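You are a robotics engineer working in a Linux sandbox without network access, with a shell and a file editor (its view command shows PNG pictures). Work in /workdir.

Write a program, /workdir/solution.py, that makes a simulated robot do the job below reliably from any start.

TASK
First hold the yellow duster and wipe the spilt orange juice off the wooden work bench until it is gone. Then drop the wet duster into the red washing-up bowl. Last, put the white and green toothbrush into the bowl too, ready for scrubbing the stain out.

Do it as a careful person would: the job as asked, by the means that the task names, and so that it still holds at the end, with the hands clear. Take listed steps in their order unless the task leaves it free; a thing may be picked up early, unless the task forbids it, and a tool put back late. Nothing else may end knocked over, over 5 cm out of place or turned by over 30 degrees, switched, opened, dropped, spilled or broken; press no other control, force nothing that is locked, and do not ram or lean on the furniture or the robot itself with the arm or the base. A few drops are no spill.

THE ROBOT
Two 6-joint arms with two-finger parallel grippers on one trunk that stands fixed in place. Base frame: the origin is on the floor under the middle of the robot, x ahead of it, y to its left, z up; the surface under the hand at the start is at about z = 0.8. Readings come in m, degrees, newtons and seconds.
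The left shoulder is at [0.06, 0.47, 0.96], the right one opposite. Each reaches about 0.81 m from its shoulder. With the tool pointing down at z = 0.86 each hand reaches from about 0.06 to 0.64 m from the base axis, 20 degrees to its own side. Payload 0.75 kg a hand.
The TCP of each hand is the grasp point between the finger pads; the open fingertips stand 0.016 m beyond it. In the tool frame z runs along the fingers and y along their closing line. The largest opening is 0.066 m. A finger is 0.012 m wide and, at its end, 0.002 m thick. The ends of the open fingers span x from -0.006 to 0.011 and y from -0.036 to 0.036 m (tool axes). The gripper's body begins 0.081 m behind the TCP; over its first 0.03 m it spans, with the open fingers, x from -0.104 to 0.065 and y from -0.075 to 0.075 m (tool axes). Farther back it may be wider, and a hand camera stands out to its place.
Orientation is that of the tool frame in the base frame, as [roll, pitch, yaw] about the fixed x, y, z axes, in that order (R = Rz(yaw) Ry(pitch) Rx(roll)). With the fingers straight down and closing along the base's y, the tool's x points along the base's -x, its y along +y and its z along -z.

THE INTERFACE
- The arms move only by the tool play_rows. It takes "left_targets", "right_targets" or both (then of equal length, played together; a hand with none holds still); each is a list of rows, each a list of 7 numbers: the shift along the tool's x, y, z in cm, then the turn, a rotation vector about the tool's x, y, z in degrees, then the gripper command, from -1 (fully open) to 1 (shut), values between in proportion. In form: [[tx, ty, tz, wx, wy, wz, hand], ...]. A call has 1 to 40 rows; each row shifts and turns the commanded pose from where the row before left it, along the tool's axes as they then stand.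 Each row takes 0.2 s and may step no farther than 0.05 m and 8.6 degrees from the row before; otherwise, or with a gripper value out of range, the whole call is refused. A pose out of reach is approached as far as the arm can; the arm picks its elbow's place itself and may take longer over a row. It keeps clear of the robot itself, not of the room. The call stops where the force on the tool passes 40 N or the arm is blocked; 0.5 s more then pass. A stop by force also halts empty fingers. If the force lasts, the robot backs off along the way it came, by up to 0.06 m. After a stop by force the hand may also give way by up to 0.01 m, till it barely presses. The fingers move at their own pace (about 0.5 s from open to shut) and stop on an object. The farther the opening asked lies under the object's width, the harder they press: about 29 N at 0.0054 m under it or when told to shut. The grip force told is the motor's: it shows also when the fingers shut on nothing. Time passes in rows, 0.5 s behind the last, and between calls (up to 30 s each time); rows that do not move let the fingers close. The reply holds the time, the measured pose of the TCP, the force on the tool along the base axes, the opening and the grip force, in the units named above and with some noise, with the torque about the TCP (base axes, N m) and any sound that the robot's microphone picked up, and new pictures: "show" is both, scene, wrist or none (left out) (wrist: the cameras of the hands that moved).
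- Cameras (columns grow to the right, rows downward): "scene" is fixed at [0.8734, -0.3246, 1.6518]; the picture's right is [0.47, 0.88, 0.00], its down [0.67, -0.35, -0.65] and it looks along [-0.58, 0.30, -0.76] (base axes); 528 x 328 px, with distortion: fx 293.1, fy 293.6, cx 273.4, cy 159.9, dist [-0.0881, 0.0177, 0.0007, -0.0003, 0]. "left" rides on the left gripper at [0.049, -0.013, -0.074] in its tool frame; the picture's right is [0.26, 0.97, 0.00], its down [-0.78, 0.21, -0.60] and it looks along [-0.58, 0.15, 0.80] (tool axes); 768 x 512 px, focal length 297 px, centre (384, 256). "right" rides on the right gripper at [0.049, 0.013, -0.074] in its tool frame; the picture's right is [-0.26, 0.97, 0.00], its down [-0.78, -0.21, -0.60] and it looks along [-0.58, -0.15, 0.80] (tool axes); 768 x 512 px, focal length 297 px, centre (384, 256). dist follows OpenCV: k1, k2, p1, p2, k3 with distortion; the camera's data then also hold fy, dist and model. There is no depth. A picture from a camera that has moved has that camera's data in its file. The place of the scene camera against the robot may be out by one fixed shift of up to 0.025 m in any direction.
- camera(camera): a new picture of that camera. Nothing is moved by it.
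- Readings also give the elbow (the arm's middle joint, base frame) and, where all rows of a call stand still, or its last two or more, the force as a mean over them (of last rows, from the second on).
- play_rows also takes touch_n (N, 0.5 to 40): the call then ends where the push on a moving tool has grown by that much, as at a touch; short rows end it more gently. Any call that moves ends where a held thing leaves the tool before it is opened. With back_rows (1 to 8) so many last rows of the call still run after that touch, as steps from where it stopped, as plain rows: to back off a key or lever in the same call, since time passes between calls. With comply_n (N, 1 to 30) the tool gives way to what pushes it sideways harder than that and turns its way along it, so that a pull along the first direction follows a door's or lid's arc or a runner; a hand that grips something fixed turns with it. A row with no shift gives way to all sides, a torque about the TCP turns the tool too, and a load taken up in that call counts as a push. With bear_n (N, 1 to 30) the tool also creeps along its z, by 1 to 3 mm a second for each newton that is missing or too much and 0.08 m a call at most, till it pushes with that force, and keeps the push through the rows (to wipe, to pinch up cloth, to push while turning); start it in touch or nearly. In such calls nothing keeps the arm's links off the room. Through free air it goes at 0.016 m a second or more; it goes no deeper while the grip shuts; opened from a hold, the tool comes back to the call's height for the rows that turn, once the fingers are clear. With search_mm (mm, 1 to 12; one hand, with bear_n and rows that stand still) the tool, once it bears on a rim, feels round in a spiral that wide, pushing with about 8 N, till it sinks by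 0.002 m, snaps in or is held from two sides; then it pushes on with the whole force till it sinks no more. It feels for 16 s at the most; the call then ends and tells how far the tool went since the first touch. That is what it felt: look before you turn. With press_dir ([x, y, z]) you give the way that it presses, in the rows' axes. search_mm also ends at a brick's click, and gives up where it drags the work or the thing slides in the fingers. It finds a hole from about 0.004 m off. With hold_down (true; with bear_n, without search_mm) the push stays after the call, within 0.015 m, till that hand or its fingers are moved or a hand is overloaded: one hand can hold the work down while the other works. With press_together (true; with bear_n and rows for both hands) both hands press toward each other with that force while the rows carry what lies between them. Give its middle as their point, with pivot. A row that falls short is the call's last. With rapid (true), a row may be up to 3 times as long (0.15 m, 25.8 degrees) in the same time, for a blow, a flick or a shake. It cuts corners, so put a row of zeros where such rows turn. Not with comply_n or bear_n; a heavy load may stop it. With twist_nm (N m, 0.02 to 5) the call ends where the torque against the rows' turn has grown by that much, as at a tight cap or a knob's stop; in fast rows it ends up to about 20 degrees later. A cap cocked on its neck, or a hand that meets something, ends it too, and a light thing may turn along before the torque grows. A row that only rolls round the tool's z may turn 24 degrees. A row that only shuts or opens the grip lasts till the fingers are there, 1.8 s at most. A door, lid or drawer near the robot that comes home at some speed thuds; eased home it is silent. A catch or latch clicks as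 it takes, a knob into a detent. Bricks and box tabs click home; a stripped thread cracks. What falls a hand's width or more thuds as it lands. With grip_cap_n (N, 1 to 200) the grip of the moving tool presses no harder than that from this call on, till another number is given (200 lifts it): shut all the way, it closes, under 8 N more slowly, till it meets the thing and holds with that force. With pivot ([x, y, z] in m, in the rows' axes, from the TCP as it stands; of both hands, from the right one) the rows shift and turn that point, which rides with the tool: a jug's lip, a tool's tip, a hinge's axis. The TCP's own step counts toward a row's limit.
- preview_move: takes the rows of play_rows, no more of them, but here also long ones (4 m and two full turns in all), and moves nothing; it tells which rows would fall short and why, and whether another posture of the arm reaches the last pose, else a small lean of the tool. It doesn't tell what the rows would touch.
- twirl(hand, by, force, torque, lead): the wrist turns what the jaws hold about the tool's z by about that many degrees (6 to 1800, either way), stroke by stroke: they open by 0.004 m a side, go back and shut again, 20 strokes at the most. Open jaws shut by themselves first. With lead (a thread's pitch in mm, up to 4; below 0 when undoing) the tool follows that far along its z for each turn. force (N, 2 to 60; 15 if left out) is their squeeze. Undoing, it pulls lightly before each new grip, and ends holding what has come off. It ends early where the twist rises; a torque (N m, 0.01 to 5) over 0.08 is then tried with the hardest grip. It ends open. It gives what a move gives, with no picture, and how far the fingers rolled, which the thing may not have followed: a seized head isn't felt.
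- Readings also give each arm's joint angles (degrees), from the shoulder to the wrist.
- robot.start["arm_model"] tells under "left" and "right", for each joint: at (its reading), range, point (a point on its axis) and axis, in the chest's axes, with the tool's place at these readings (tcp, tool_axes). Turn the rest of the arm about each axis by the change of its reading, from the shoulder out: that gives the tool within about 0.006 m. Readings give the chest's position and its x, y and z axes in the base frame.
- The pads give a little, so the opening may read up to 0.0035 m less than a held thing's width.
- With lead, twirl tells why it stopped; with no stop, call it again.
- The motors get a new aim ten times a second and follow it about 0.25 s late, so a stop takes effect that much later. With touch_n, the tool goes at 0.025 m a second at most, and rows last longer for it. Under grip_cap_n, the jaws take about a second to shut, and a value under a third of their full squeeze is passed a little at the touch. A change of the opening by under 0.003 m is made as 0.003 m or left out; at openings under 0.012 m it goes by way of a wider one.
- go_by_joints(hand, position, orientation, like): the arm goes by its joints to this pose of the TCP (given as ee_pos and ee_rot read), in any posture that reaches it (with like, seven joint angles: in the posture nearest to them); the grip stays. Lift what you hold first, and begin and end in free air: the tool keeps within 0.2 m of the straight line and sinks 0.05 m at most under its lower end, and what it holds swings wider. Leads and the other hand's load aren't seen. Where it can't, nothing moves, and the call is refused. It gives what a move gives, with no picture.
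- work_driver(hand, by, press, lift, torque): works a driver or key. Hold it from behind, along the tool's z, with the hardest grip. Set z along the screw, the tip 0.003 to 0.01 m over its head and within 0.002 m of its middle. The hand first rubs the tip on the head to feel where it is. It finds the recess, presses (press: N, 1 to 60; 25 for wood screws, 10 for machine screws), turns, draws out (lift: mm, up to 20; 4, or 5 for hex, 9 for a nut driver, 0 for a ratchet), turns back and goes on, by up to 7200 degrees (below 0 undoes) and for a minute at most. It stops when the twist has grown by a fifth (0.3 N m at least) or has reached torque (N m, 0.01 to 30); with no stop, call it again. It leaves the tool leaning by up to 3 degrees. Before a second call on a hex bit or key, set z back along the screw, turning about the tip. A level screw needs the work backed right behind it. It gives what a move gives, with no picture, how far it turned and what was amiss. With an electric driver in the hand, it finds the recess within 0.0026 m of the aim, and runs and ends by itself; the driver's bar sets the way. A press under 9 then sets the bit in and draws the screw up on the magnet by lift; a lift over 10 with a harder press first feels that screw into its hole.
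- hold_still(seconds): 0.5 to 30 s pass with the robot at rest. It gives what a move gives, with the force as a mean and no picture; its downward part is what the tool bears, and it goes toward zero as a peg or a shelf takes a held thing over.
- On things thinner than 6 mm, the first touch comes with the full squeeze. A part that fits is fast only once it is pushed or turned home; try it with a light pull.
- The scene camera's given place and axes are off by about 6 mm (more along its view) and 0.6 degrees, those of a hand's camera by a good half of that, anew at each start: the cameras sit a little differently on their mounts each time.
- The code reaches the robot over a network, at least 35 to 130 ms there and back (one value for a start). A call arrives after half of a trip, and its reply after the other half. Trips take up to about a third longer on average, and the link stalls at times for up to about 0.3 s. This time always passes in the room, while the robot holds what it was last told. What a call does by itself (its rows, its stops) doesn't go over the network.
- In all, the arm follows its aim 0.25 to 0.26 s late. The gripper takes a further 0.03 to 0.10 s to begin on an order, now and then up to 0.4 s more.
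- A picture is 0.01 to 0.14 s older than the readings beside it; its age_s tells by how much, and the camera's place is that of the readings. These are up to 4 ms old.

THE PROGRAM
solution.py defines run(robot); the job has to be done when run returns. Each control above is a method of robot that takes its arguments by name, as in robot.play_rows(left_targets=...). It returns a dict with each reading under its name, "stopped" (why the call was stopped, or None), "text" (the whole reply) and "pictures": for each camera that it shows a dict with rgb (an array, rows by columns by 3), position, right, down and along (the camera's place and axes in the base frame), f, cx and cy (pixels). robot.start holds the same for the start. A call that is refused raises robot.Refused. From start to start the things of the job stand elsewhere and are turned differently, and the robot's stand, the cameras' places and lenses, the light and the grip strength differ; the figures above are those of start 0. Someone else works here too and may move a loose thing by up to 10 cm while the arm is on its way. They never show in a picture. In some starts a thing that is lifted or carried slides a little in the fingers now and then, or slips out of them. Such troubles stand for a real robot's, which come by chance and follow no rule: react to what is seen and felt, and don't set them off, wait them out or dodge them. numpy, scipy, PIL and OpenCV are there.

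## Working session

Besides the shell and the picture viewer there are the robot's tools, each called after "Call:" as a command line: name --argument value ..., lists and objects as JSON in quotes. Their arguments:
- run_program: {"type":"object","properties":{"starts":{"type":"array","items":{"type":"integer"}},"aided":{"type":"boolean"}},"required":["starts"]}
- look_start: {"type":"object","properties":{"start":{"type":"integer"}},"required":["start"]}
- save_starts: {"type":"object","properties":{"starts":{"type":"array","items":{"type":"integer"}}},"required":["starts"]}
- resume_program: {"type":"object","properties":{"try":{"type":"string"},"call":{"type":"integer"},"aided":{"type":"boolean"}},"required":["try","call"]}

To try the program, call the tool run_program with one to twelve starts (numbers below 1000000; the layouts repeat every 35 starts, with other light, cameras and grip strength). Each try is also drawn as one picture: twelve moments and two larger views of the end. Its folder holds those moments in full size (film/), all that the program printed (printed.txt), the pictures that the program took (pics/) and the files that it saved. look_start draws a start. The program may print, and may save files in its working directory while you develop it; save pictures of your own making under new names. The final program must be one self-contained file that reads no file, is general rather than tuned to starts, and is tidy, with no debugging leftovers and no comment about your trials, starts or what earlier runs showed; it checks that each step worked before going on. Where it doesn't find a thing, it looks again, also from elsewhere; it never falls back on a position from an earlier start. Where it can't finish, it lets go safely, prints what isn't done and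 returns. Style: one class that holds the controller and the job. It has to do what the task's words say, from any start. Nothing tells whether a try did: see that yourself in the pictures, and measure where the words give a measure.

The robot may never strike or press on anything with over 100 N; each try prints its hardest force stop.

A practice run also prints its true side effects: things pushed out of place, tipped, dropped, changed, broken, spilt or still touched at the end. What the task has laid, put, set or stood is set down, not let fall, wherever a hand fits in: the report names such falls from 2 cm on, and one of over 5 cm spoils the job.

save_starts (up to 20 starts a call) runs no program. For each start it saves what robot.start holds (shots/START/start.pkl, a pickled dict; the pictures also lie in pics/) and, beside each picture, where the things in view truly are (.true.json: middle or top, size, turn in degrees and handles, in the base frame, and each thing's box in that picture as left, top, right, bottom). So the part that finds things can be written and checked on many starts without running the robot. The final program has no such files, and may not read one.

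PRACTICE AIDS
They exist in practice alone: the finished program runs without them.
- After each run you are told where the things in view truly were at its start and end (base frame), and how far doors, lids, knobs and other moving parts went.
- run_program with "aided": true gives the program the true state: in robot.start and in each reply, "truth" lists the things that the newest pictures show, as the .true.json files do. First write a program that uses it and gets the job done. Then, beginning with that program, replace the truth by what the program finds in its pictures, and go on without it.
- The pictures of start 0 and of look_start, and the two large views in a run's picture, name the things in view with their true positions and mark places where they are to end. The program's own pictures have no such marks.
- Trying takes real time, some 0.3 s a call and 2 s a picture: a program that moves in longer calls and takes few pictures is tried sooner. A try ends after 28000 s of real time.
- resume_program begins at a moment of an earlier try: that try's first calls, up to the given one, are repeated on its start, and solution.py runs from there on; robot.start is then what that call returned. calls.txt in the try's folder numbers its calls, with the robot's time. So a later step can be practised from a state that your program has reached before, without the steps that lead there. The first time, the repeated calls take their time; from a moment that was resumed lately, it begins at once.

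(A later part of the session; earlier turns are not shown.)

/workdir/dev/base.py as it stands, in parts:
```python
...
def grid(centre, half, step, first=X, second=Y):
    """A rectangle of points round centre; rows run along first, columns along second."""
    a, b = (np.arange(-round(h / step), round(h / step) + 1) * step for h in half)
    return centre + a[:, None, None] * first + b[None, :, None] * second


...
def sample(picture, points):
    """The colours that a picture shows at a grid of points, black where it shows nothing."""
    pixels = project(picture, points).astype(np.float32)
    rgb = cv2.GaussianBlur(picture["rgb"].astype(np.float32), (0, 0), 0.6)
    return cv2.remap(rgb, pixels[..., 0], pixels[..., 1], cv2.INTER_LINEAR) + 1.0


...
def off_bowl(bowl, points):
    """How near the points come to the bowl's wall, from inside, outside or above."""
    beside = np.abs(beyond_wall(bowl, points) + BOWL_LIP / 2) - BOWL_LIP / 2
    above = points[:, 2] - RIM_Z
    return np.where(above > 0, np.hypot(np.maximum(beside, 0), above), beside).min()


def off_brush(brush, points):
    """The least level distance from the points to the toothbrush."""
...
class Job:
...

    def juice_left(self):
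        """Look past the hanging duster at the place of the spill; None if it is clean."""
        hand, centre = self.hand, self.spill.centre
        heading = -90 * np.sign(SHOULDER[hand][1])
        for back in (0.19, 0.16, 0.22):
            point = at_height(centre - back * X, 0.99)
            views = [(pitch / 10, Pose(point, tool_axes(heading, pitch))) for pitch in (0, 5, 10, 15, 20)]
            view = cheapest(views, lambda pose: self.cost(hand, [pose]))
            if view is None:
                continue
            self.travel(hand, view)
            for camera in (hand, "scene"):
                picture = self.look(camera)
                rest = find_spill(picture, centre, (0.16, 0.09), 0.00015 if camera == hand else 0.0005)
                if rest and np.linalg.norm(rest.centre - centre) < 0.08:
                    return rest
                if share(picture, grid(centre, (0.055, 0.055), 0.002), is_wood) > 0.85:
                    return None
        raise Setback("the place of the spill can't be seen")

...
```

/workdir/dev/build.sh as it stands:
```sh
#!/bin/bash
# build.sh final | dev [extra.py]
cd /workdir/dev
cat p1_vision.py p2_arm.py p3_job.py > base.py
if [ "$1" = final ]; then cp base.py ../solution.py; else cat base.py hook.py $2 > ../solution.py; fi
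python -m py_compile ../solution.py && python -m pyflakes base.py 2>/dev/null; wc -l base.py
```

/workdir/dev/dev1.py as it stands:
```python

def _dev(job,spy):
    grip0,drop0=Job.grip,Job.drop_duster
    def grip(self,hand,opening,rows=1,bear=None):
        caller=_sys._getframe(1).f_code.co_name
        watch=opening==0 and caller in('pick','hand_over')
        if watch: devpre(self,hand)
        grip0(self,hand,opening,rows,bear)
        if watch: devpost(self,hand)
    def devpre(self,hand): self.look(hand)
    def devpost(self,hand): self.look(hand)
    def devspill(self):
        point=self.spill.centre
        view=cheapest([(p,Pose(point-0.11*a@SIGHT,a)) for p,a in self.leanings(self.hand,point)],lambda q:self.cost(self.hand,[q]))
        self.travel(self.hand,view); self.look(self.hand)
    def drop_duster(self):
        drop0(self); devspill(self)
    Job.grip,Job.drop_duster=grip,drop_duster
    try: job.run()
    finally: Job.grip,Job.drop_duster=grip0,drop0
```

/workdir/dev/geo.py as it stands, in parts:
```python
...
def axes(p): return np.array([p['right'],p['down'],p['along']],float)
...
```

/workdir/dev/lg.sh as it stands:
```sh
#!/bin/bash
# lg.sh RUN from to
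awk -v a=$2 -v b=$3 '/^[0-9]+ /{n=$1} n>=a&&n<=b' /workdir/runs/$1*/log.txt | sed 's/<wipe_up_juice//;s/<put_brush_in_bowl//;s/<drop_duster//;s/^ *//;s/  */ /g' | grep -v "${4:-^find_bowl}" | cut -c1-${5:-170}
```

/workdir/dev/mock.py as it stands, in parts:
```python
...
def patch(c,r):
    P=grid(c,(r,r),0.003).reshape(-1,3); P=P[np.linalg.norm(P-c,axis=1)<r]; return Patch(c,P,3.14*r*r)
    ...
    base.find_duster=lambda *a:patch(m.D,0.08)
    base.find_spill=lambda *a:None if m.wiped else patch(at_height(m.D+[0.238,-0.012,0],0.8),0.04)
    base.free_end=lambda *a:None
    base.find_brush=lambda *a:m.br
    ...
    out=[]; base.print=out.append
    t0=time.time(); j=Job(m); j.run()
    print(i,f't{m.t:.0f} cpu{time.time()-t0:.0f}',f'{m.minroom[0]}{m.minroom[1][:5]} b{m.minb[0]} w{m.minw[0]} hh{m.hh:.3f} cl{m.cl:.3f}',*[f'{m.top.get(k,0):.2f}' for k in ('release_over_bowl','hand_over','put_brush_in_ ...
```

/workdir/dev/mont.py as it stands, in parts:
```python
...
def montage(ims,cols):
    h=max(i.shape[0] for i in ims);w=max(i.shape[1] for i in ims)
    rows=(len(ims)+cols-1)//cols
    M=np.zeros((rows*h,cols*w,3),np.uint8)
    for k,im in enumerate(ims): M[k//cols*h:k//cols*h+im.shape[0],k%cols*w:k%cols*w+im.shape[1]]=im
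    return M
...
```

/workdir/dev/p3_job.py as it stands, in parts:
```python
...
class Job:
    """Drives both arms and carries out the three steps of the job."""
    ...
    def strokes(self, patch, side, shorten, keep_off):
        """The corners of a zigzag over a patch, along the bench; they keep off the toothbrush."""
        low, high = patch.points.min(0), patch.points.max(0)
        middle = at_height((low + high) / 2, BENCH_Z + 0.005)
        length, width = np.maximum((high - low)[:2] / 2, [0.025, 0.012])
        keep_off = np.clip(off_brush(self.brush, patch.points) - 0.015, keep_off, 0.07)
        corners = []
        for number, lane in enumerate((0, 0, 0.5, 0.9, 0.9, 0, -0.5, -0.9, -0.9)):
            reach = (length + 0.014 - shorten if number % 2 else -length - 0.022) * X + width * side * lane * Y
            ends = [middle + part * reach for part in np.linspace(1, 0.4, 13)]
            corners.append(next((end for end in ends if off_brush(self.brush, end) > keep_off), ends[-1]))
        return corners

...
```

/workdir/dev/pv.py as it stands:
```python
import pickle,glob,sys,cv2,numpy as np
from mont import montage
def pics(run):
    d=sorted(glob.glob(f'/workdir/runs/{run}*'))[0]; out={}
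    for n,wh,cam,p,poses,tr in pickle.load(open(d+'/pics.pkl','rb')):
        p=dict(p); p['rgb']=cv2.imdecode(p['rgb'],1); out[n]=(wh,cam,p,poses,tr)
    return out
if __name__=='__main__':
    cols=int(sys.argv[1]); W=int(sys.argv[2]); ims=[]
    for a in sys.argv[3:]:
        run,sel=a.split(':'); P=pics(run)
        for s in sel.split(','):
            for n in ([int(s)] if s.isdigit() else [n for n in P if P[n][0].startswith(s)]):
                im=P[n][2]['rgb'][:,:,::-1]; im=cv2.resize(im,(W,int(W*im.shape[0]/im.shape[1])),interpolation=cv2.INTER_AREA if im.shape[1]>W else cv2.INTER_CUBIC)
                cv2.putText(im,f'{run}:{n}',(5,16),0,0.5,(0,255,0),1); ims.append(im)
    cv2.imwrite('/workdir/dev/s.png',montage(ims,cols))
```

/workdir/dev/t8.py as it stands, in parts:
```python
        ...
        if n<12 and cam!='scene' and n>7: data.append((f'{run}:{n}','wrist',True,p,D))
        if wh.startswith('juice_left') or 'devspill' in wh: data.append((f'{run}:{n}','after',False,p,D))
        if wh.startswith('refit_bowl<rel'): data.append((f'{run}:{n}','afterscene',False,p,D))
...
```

View /workdir/dev/s.png

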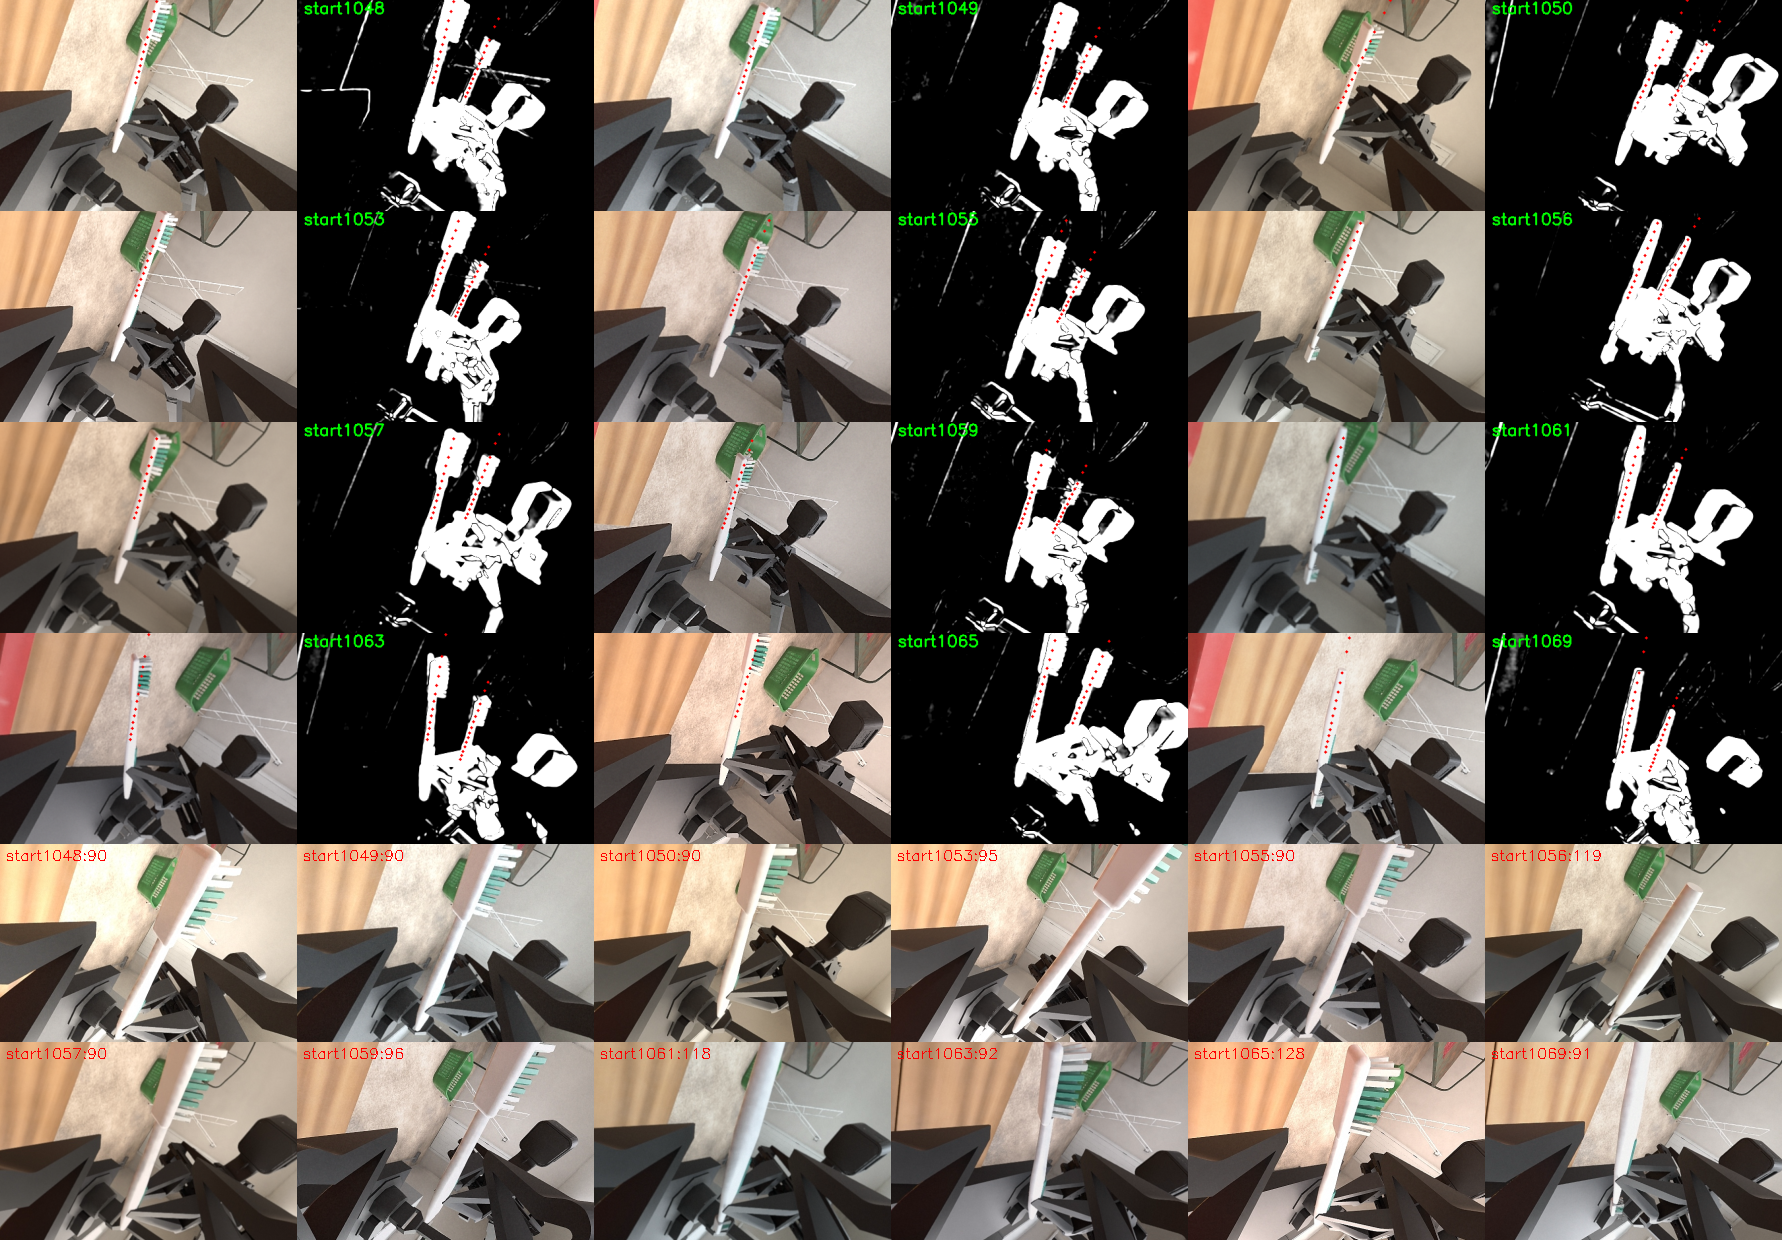

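View /workdir/dev/s2.png

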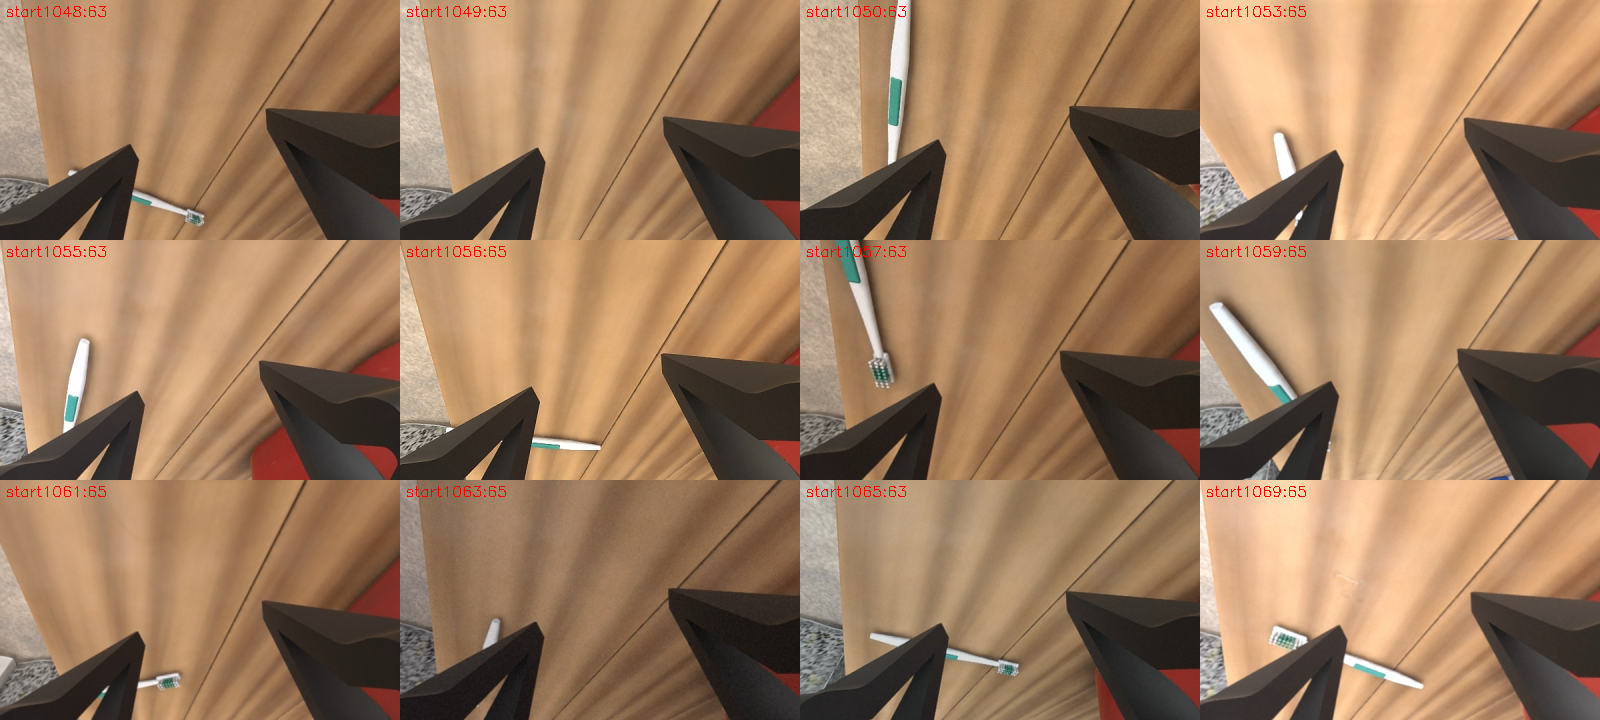

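```bash
cd /workdir/dev; python - <<'E'
import cv2,numpy as np
from pv import pics
from base import *
from mont import montage
P=pics('021_start1069'); c=np.array([0.529,-0.055,0.8]); ims=[]
for n,(wh,cam,p,poses,tr) in P.items():
    if cam=='right' and (n<16 or wh.startswith(('juice_left','devspill')) or 64<n<70):
        im=sample(p,grid(c,(0.08,0.08),0.0004))[::-1,::-1,::-1].clip(0,255).astype(np.uint8).copy(); cv2.putText(im,f'{n} {wh[:10]}',(5,16),0,0.5,(0,0,255),1); ims.append(im)
cv2.imwrite('s.png',montage(ims,4))
E
./lg.sh 021_start1069 22 57 "^find_bowl\|^cheap" 110 | awk 'NR%1==0' | head -60; grep "find_bowl" ../runs/021_start1059/log.txt | tr -s ' ' | tr '\n' ';'
```

```text
22 glide<pinch<take_duster R4 t23.0 [244,-33,836] F[-6,-12,4] w66.0 q[69,27,98,-5,45,-38]
23 grip<grip<pinch R10b t25.6 [247,-28,827] F[-4,-6,10] w66.0 q[69,28,98,-6,42,-38]
24 grip<grip<pinch R2b t27.9 [249,-28,822] F[-2,-5,9] w3.2 q[68,29,98,-6,41,-38]
25 glide<back_off<pinch R2 t28.9 [240,-40,861] F[6,15,-5] w3.2 q[69,23,98,-5,49,-38]
26 glide<pinch<take_duster R6 t30.7 [239,-42,1005] F[1,1,-9] w3.2 q[69,15,82,-4,74,-40]
27 wipe<_dev scene
find_brush -> Brush([ 0.601 -0.049 0.806],86)
28 travel<wipe cpu2.0 R14 t36.1 [410,-45,980] F[1,1,6] w3.2 q[45,17,92,27,35,-10]
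29 glide<wipe R8 t38.2 [457,-44,831] F[-11,-9,7] w3.2 q[41,36,91,51,23,-38]
30 grip<grip<wipe R7b t40.2 [460,-42,830] F[-11,-8,8] w3.2 q[41,37,91,53,23,-40]
31 wipe<_dev R7b t42.1 [559,-37,830] F[-20,-10,8] w3.2 q[34,51,62,40,36,-28]
32 wipe<_dev R7b t44.1 [480,-25,828] F[17,6,9] w3.2 q[41,41,85,50,22,-36]
33 wipe<_dev R8b t46.2 [564,5,829] F[-24,-14,9] w3.2 q[38,59,48,33,40,-18]
34 wipe<_dev R8b t48.4 [479,-5,828] F[18,9,8] w3.2 q[43,43,81,45,22,-30]
35 wipe<_dev R8b t50.5 [558,-34,829] F[-19,-10,9] w3.2 q[35,52,62,40,36,-29]
36 wipe<_dev R7b t52.5 [477,-67,826] F[16,7,9] w3.2 q[38,37,94,62,22,-52]
37 wipe<_dev R7b t54.5 [556,-70,828] F[-19,-8,9] w3.2 q[32,48,71,46,35,-37]
38 wipe<_dev R7b t56.4 [478,-86,825] F[16,6,8] w3.2 q[36,35,96,66,22,-57]
39 glide<wipe R2 t57.4 [461,-47,837] F[-13,-11,4] w3.2 q[41,36,91,50,23,-37]
40 glide<wipe R5 t58.9 [414,-46,949] F[13,13,-3] w3.2 q[45,20,94,29,33,-11]
41 wipe<_dev scene
find_brush -> Brush([ 0.601 -0.05 0.806],86)
42 travel<wipe cpu2.1 R2 t62.0 [413,-46,949] F[10,9,-4] w3.2 q[45,20,94,29,33,-11]
43 glide<wipe R8 t64.2 [457,-40,828] F[-12,-10,12] w3.2 q[41,37,91,54,23,-41]
44 grip<grip<wipe R7b t66.1 [458,-40,828] F[-8,-5,10] w3.2 q[41,37,91,54,22,-41]
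45 wipe<_dev R7b t68.1 [559,-36,830] F[-19,-10,8] w3.2 q[34,52,62,40,36,-29]
46 wipe<_dev R7b t70.2 [476,-67,827] F[16,8,8] w3.2 q[38,36,94,62,22,-51]
47 wipe<_dev R7b t72.1 [556,-70,828] F[-19,-7,9] w3.2 q[32,48,71,46,35,-37]
48 wipe<_dev R7b t74.0 [477,-85,826] F[15,5,9] w3.2 q[36,35,96,66,22,-57]
49 wipe<_dev R8b t76.3 [561,-38,829] F[-21,-12,9] w3.2 q[34,52,62,40,36,-29]
50 wipe<_dev R7b t78.2 [479,-23,828] F[17,6,8] w3.2 q[42,41,84,50,22,-36]
51 wipe<_dev R8b t80.4 [564,5,829] F[-22,-14,9] w3.2 q[38,59,48,32,40,-18]
52 wipe<_dev R8b t82.6 [478,-4,828] F[17,8,7] w3.2 q[43,43,80,44,22,-28]
53 glide<wipe R2 t83.5 [460,-40,828] F[11,13,-4] w3.2 q[41,38,90,50,24,-36]
54 glide<wipe R5 t85.1 [413,-45,950] F[11,10,-6] w3.2 q[45,20,93,28,33,-11]
55 travel<juice_left R11 t87.9 [332,-39,984] F[-12,-21,-7] w3.2 q[58,32,58,0,89,-32]
56 juice_left<_dev right
find_spill -> None
share -> 1
#### Done: wipe up the juice
57 refit_bowl<release_over_bowl scene
 find_bowl -> Bowl([0.522 0.179],89); find_bowl -> Bowl([0.524 0.177],91); find_bowl -> Bowl([0.522 0.162],89); find_bowl -> Bowl([0.521 0.162],90); find_bowl -> None; find_bowl -> Bowl([0.521 0.162],89); find_bowl -> Bowl([0.523 0.16 ],91); find_bowl -> None;
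```

View /workdir/dev/s.png

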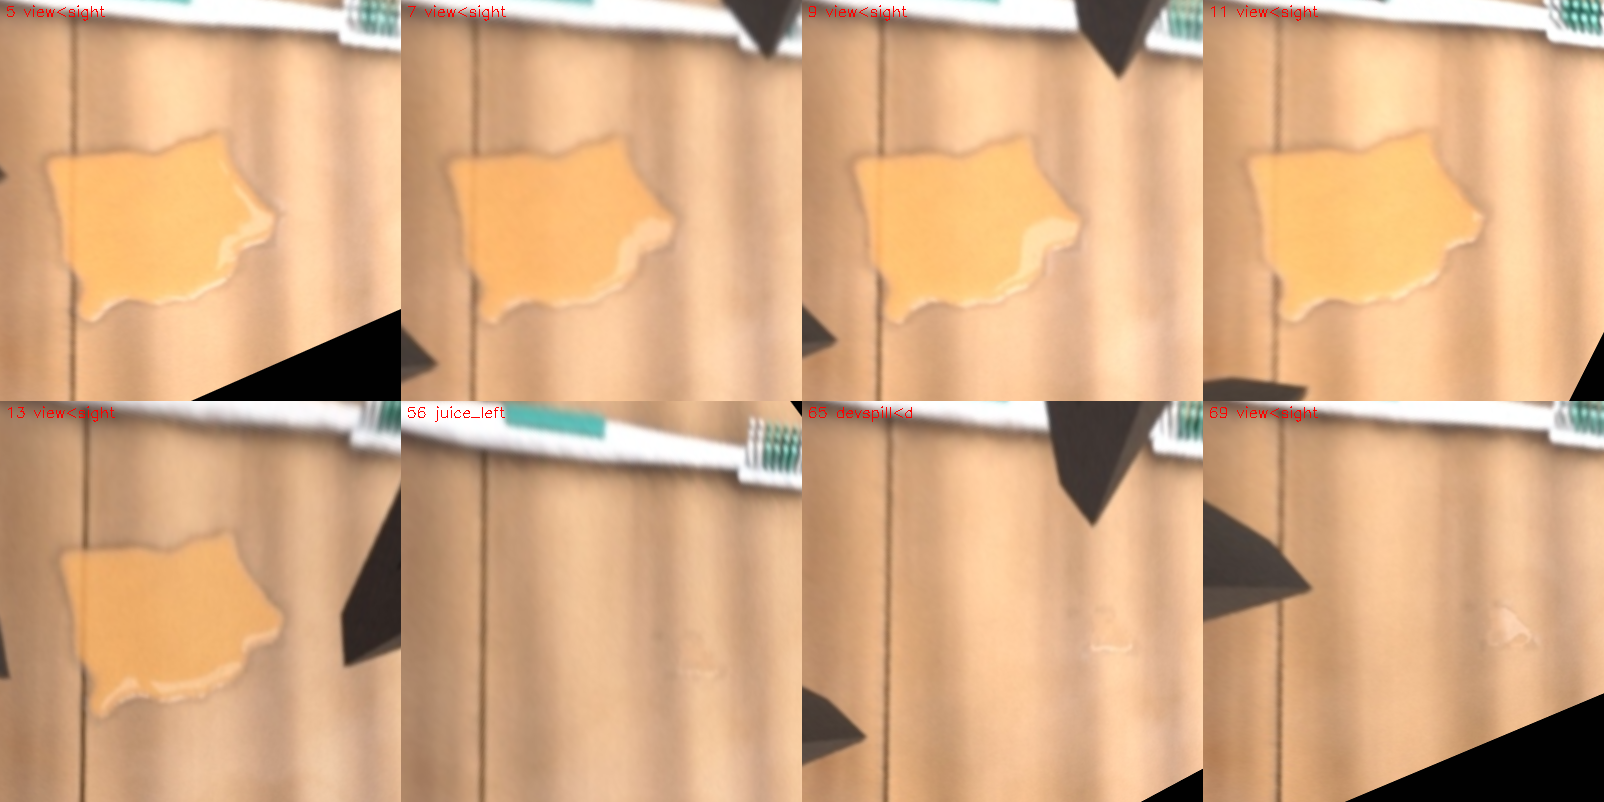

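```bash
cd /workdir; python - <<'E'
p='dev/p3_job.py'; s=open(p).read()
a=s.index("        length, width = np.maximum"); b=s.index("            ends = [middle")
print(s[a:b])
s=s[:a]+'''        length, width = np.maximum((high - low)[:2] / 2, [0.025, 0.012])
        far, near, width = length + 0.014 - shorten, -length - 0.022, width + 0.008 - shorten / 2
        keep_off = np.clip(off_brush(self.brush, patch.points) - 0.015, keep_off, 0.07)
        corners = []
        for number, lane in enumerate((0, 0, 0.5, 1, 1, 0, -0.5, -1, -1)):
            reach = (far if number % 2 else near) * X + width * side * lane * Y
'''+s[b:]
open(p,'w').write(s)
p='dev/mock.py'; s=open(p).read()
s=s.replace("0.8),0.04)","0.8),0.046)").replace("base.free_end=","base.find_offered_brush=lambda *a:None\n    base.free_end=")
s=s.replace("    t0=time.time(); j=Job(m)","    W=[]; ch=cheapest\n    def ch2(o,c,l=np.inf):\n        r=ch(o,c,l)\n        if sys._getframe(1).f_code.co_name=='wipe' and r: W.append((round(np.ptp([p.position[1] for p in r[1:]]),3),round(np.ptp([p.position[0] for p in r[1:]]),3),round(c(r),1),round(min(off_bowl(m.B,p.position+Job.HAND@p.axes.T) for p in r),3)))\n        return r\n    base.cheapest=ch2\n    t0=time.time(); j=Job(m)")
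s=s[:s.index("    print(i,f't{m.t")]+"    print(i,f'{m.minroom[0]}{m.minroom[1][:5]} hh{m.hh:.3f}',*map(float,W[0]),[o for o in out if not o.startswith('Done')][:2] or '')\n"
open(p,'w').write(s)
E
dev/build.sh dev dev1.py; cd dev; (python mock.py $(seq 0 17) > m_0.txt &  python mock.py $(seq 18 34) > m_18.txt; wait); paste m_0.txt m_18.txt; ./lg.sh 021_start1059 100 117 "^find_bowl\|^share" 130; grep -h "^[0-9]* wipe" ../runs/021_start1059/log.txt | cut -c1-90 | head -10
```

```text
        length, width = np.maximum((high - low)[:2] / 2, [0.025, 0.012])
        keep_off = np.clip(off_brush(self.brush, patch.points) - 0.015, keep_off, 0.07)
        corners = []
        for number, lane in enumerate((0, 0, 0.5, 0.9, 0.9, 0, -0.5, -0.9, -0.9)):
            reach = (length + 0.014 - shorten if number % 2 else -length - 0.022) * X + width * side * lane * Y

1207 base.py
0 0.03lay hh0.028 0.106 0.126 0.3 0.051 	18 0.029wipe hh0.029 0.106 0.126 1.9 0.029 
1 0.03lay hh0.029 0.106 0.126 0.9 0.049 	19 0.026lay hh0.028 0.106 0.105 2.0 0.026 
2 0.026lay hh0.029 0.106 0.126 2.1 0.036 	20 0.022put_b hh0.028 0.106 0.126 0.5 0.037 
3 0.023put_b hh0.029 0.082 0.102 5.2 0.024 	21 0.026lay hh0.028 0.106 0.126 2.1 0.036 
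4 0.026lay hh0.029 0.106 0.126 1.6 0.026 	22 0.021lay hh0.029 0.106 0.126 1.1 0.045 
5 0.02lay hh0.029 0.106 0.126 2.5 0.029 	23 0.026lay hh0.028 0.106 0.126 2.1 0.036 
6 0.029lay hh0.028 0.094 0.114 2.1 0.047 	24 0.023put_b hh0.028 0.106 0.126 1.1 0.04 
7 0.026lay hh0.028 0.106 0.126 2.1 0.036 	25 0.027wipe hh9.000 0.106 0.126 1.4 0.027 
8 0.03lay hh0.028 0.106 0.126 1.6 0.031 	26 0.03lay hh0.029 0.106 0.126 1.4 0.036 
	27 0.026lay hh0.028 0.106 0.126 2.1 0.036 
	28 0.029lay hh0.028 0.106 0.126 0.7 0.041 
	29 0.023put_b hh0.028 0.106 0.126 0.4 0.045 
	30 0.026lay hh0.029 0.106 0.126 2.1 0.036 
	31 0.026lay hh0.029 0.106 0.126 1.2 0.028 
	32 0.023put_b hh0.029 0.106 0.126 2.5 0.029 
	33 0.026lay hh0.029 0.106 0.126 2.1 0.036 
	34 0.026lay hh0.029 0.106 0.126 2.1 0.036 
100 glide<back_off<hand_over R4 t137.8 [410,-213,1063] F[10,4,-2] w65.9 q[12,5,105,67,73,-26]
101 travel<park<hand_over R11 t140.6 [304,-470,1110] F[10,1,7] w65.9 q[-1,-28,107,2,90,-1]
cheapest -> Pose([0.526 0.188 0.824],z[ 0.13 -0.22 -0.97],h-60)
102 travel<_dev L17 t145.2 [507,220,986] F[12,-6,4] w6.9 q[26,23,74,10,71,-37]
103 refit_bowl<check_bowl scene
104 glide<lay L11 t148.0 [525,190,841] F[-16,9,1] w6.4 q[28,37,78,10,53,-37]
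105 touch_down<lay L5b t149.6 [528,188,832] F[1,1,4] w6.4 q[28,38,78,11,51,-38]
106 touch_down<lay L5b t151.1 [530,187,820] F[4,0,6] w6.4 q[28,40,78,11,49,-38]
107 touch_down<lay L5b t152.7 [531,186,818] F[4,-1,12] w6.4 q[28,40,78,11,49,-38]
108 glide<nudge<touch_down L1 t153.5 [531,186,818] F[-3,3,14] w6.4 q[28,40,78,11,49,-38]
109 grip<grip<lay L2 t154.6 [527,180,818] F[-12,4,12] w39.8 q[29,40,78,12,49,-38]
110 glide<back_off L6 t156.4 [502,226,958] F[-3,1,-9] w40.5 q[25,24,78,10,69,-38]
111 grip<grip L1 t157.3 [502,227,961] F[8,-5,-2] w65.9 q[25,23,78,10,69,-38]
112 brush_is_in_bowl<_dev left
brush_in_bowl -> True
#### Done: put the toothbrush into the bowl
113 grip<grip<regroup L1 t158.3 [502,227,961] F[8,-5,-3] w65.9 q[25,23,78,10,69,-38]
114 travel<park<regroup L9 t160.6 [308,470,1109] F[9,0,7] w65.9 q[-1,-27,107,1,90,-2]
115 grip<grip<regroup R1 t161.4 [301,-472,1109] F[4,1,1] w65.9 q[-2,-28,108,1,91,-1]
116 travel<park<_dev L2 t162.3 [307,472,1108] F[11,-1,6] w65.9 q[-2,-27,107,1,90,-2]
117 travel<park<_dev R2 t163.3 [301,-472,1109] F[3,0,1] w65.9 q[-2,-28,108,1,91,-1]
27 wipe<wipe_up_juice<_dev scene
31 wipe<wipe_up_juice<_dev R6b t45.2 [650,-106,818] F[-23,-9,8] w6.7 q[26,58,55,42,32,-28]
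32 wipe<wipe_up_juice<_dev R6b t47.0 [585,-92,817] F[16,4,7] w6.7 q[31,47,78,59,18,-44]
33 wipe<wipe_up_juice<_dev R6b t48.7 [651,-64,817] F[-25,-11,10] w6.7 q[30,63,44,34,33,-18
34 wipe<wipe_up_juice<_dev R6b t50.5 [585,-72,817] F[18,5,8] w6.7 q[33,49,74,55,18,-39]
35 wipe<wipe_up_juice<_dev R7b t52.4 [650,-101,816] F[-23,-7,11] w6.7 q[26,58,54,42,31,-29
36 wipe<wipe_up_juice<_dev R6b t54.2 [582,-131,816] F[16,5,7] w6.7 q[27,44,85,72,20,-61]
37 wipe<wipe_up_juice<_dev R6b t56.0 [647,-139,816] F[-21,-6,11] w6.7 q[23,54,63,50,30,-39
38 wipe<wipe_up_juice<_dev R5b t57.5 [590,-146,816] F[17,5,7] w6.7 q[25,44,84,71,22,-61]
41 wipe<wipe_up_juice<_dev sceneTraceback (most recent call last):
  File "/workdir/dev/mock.py", line 65, in <module>
    print(i,f'{m.minroom[0]}{m.minroom[1][:5]} hh{m.hh:.3f}',*map(float,W[0]),[o for o in out if not o.startswith('Done')][:2] or '')
                                                                        ~^^^
IndexError: list index out of range
```

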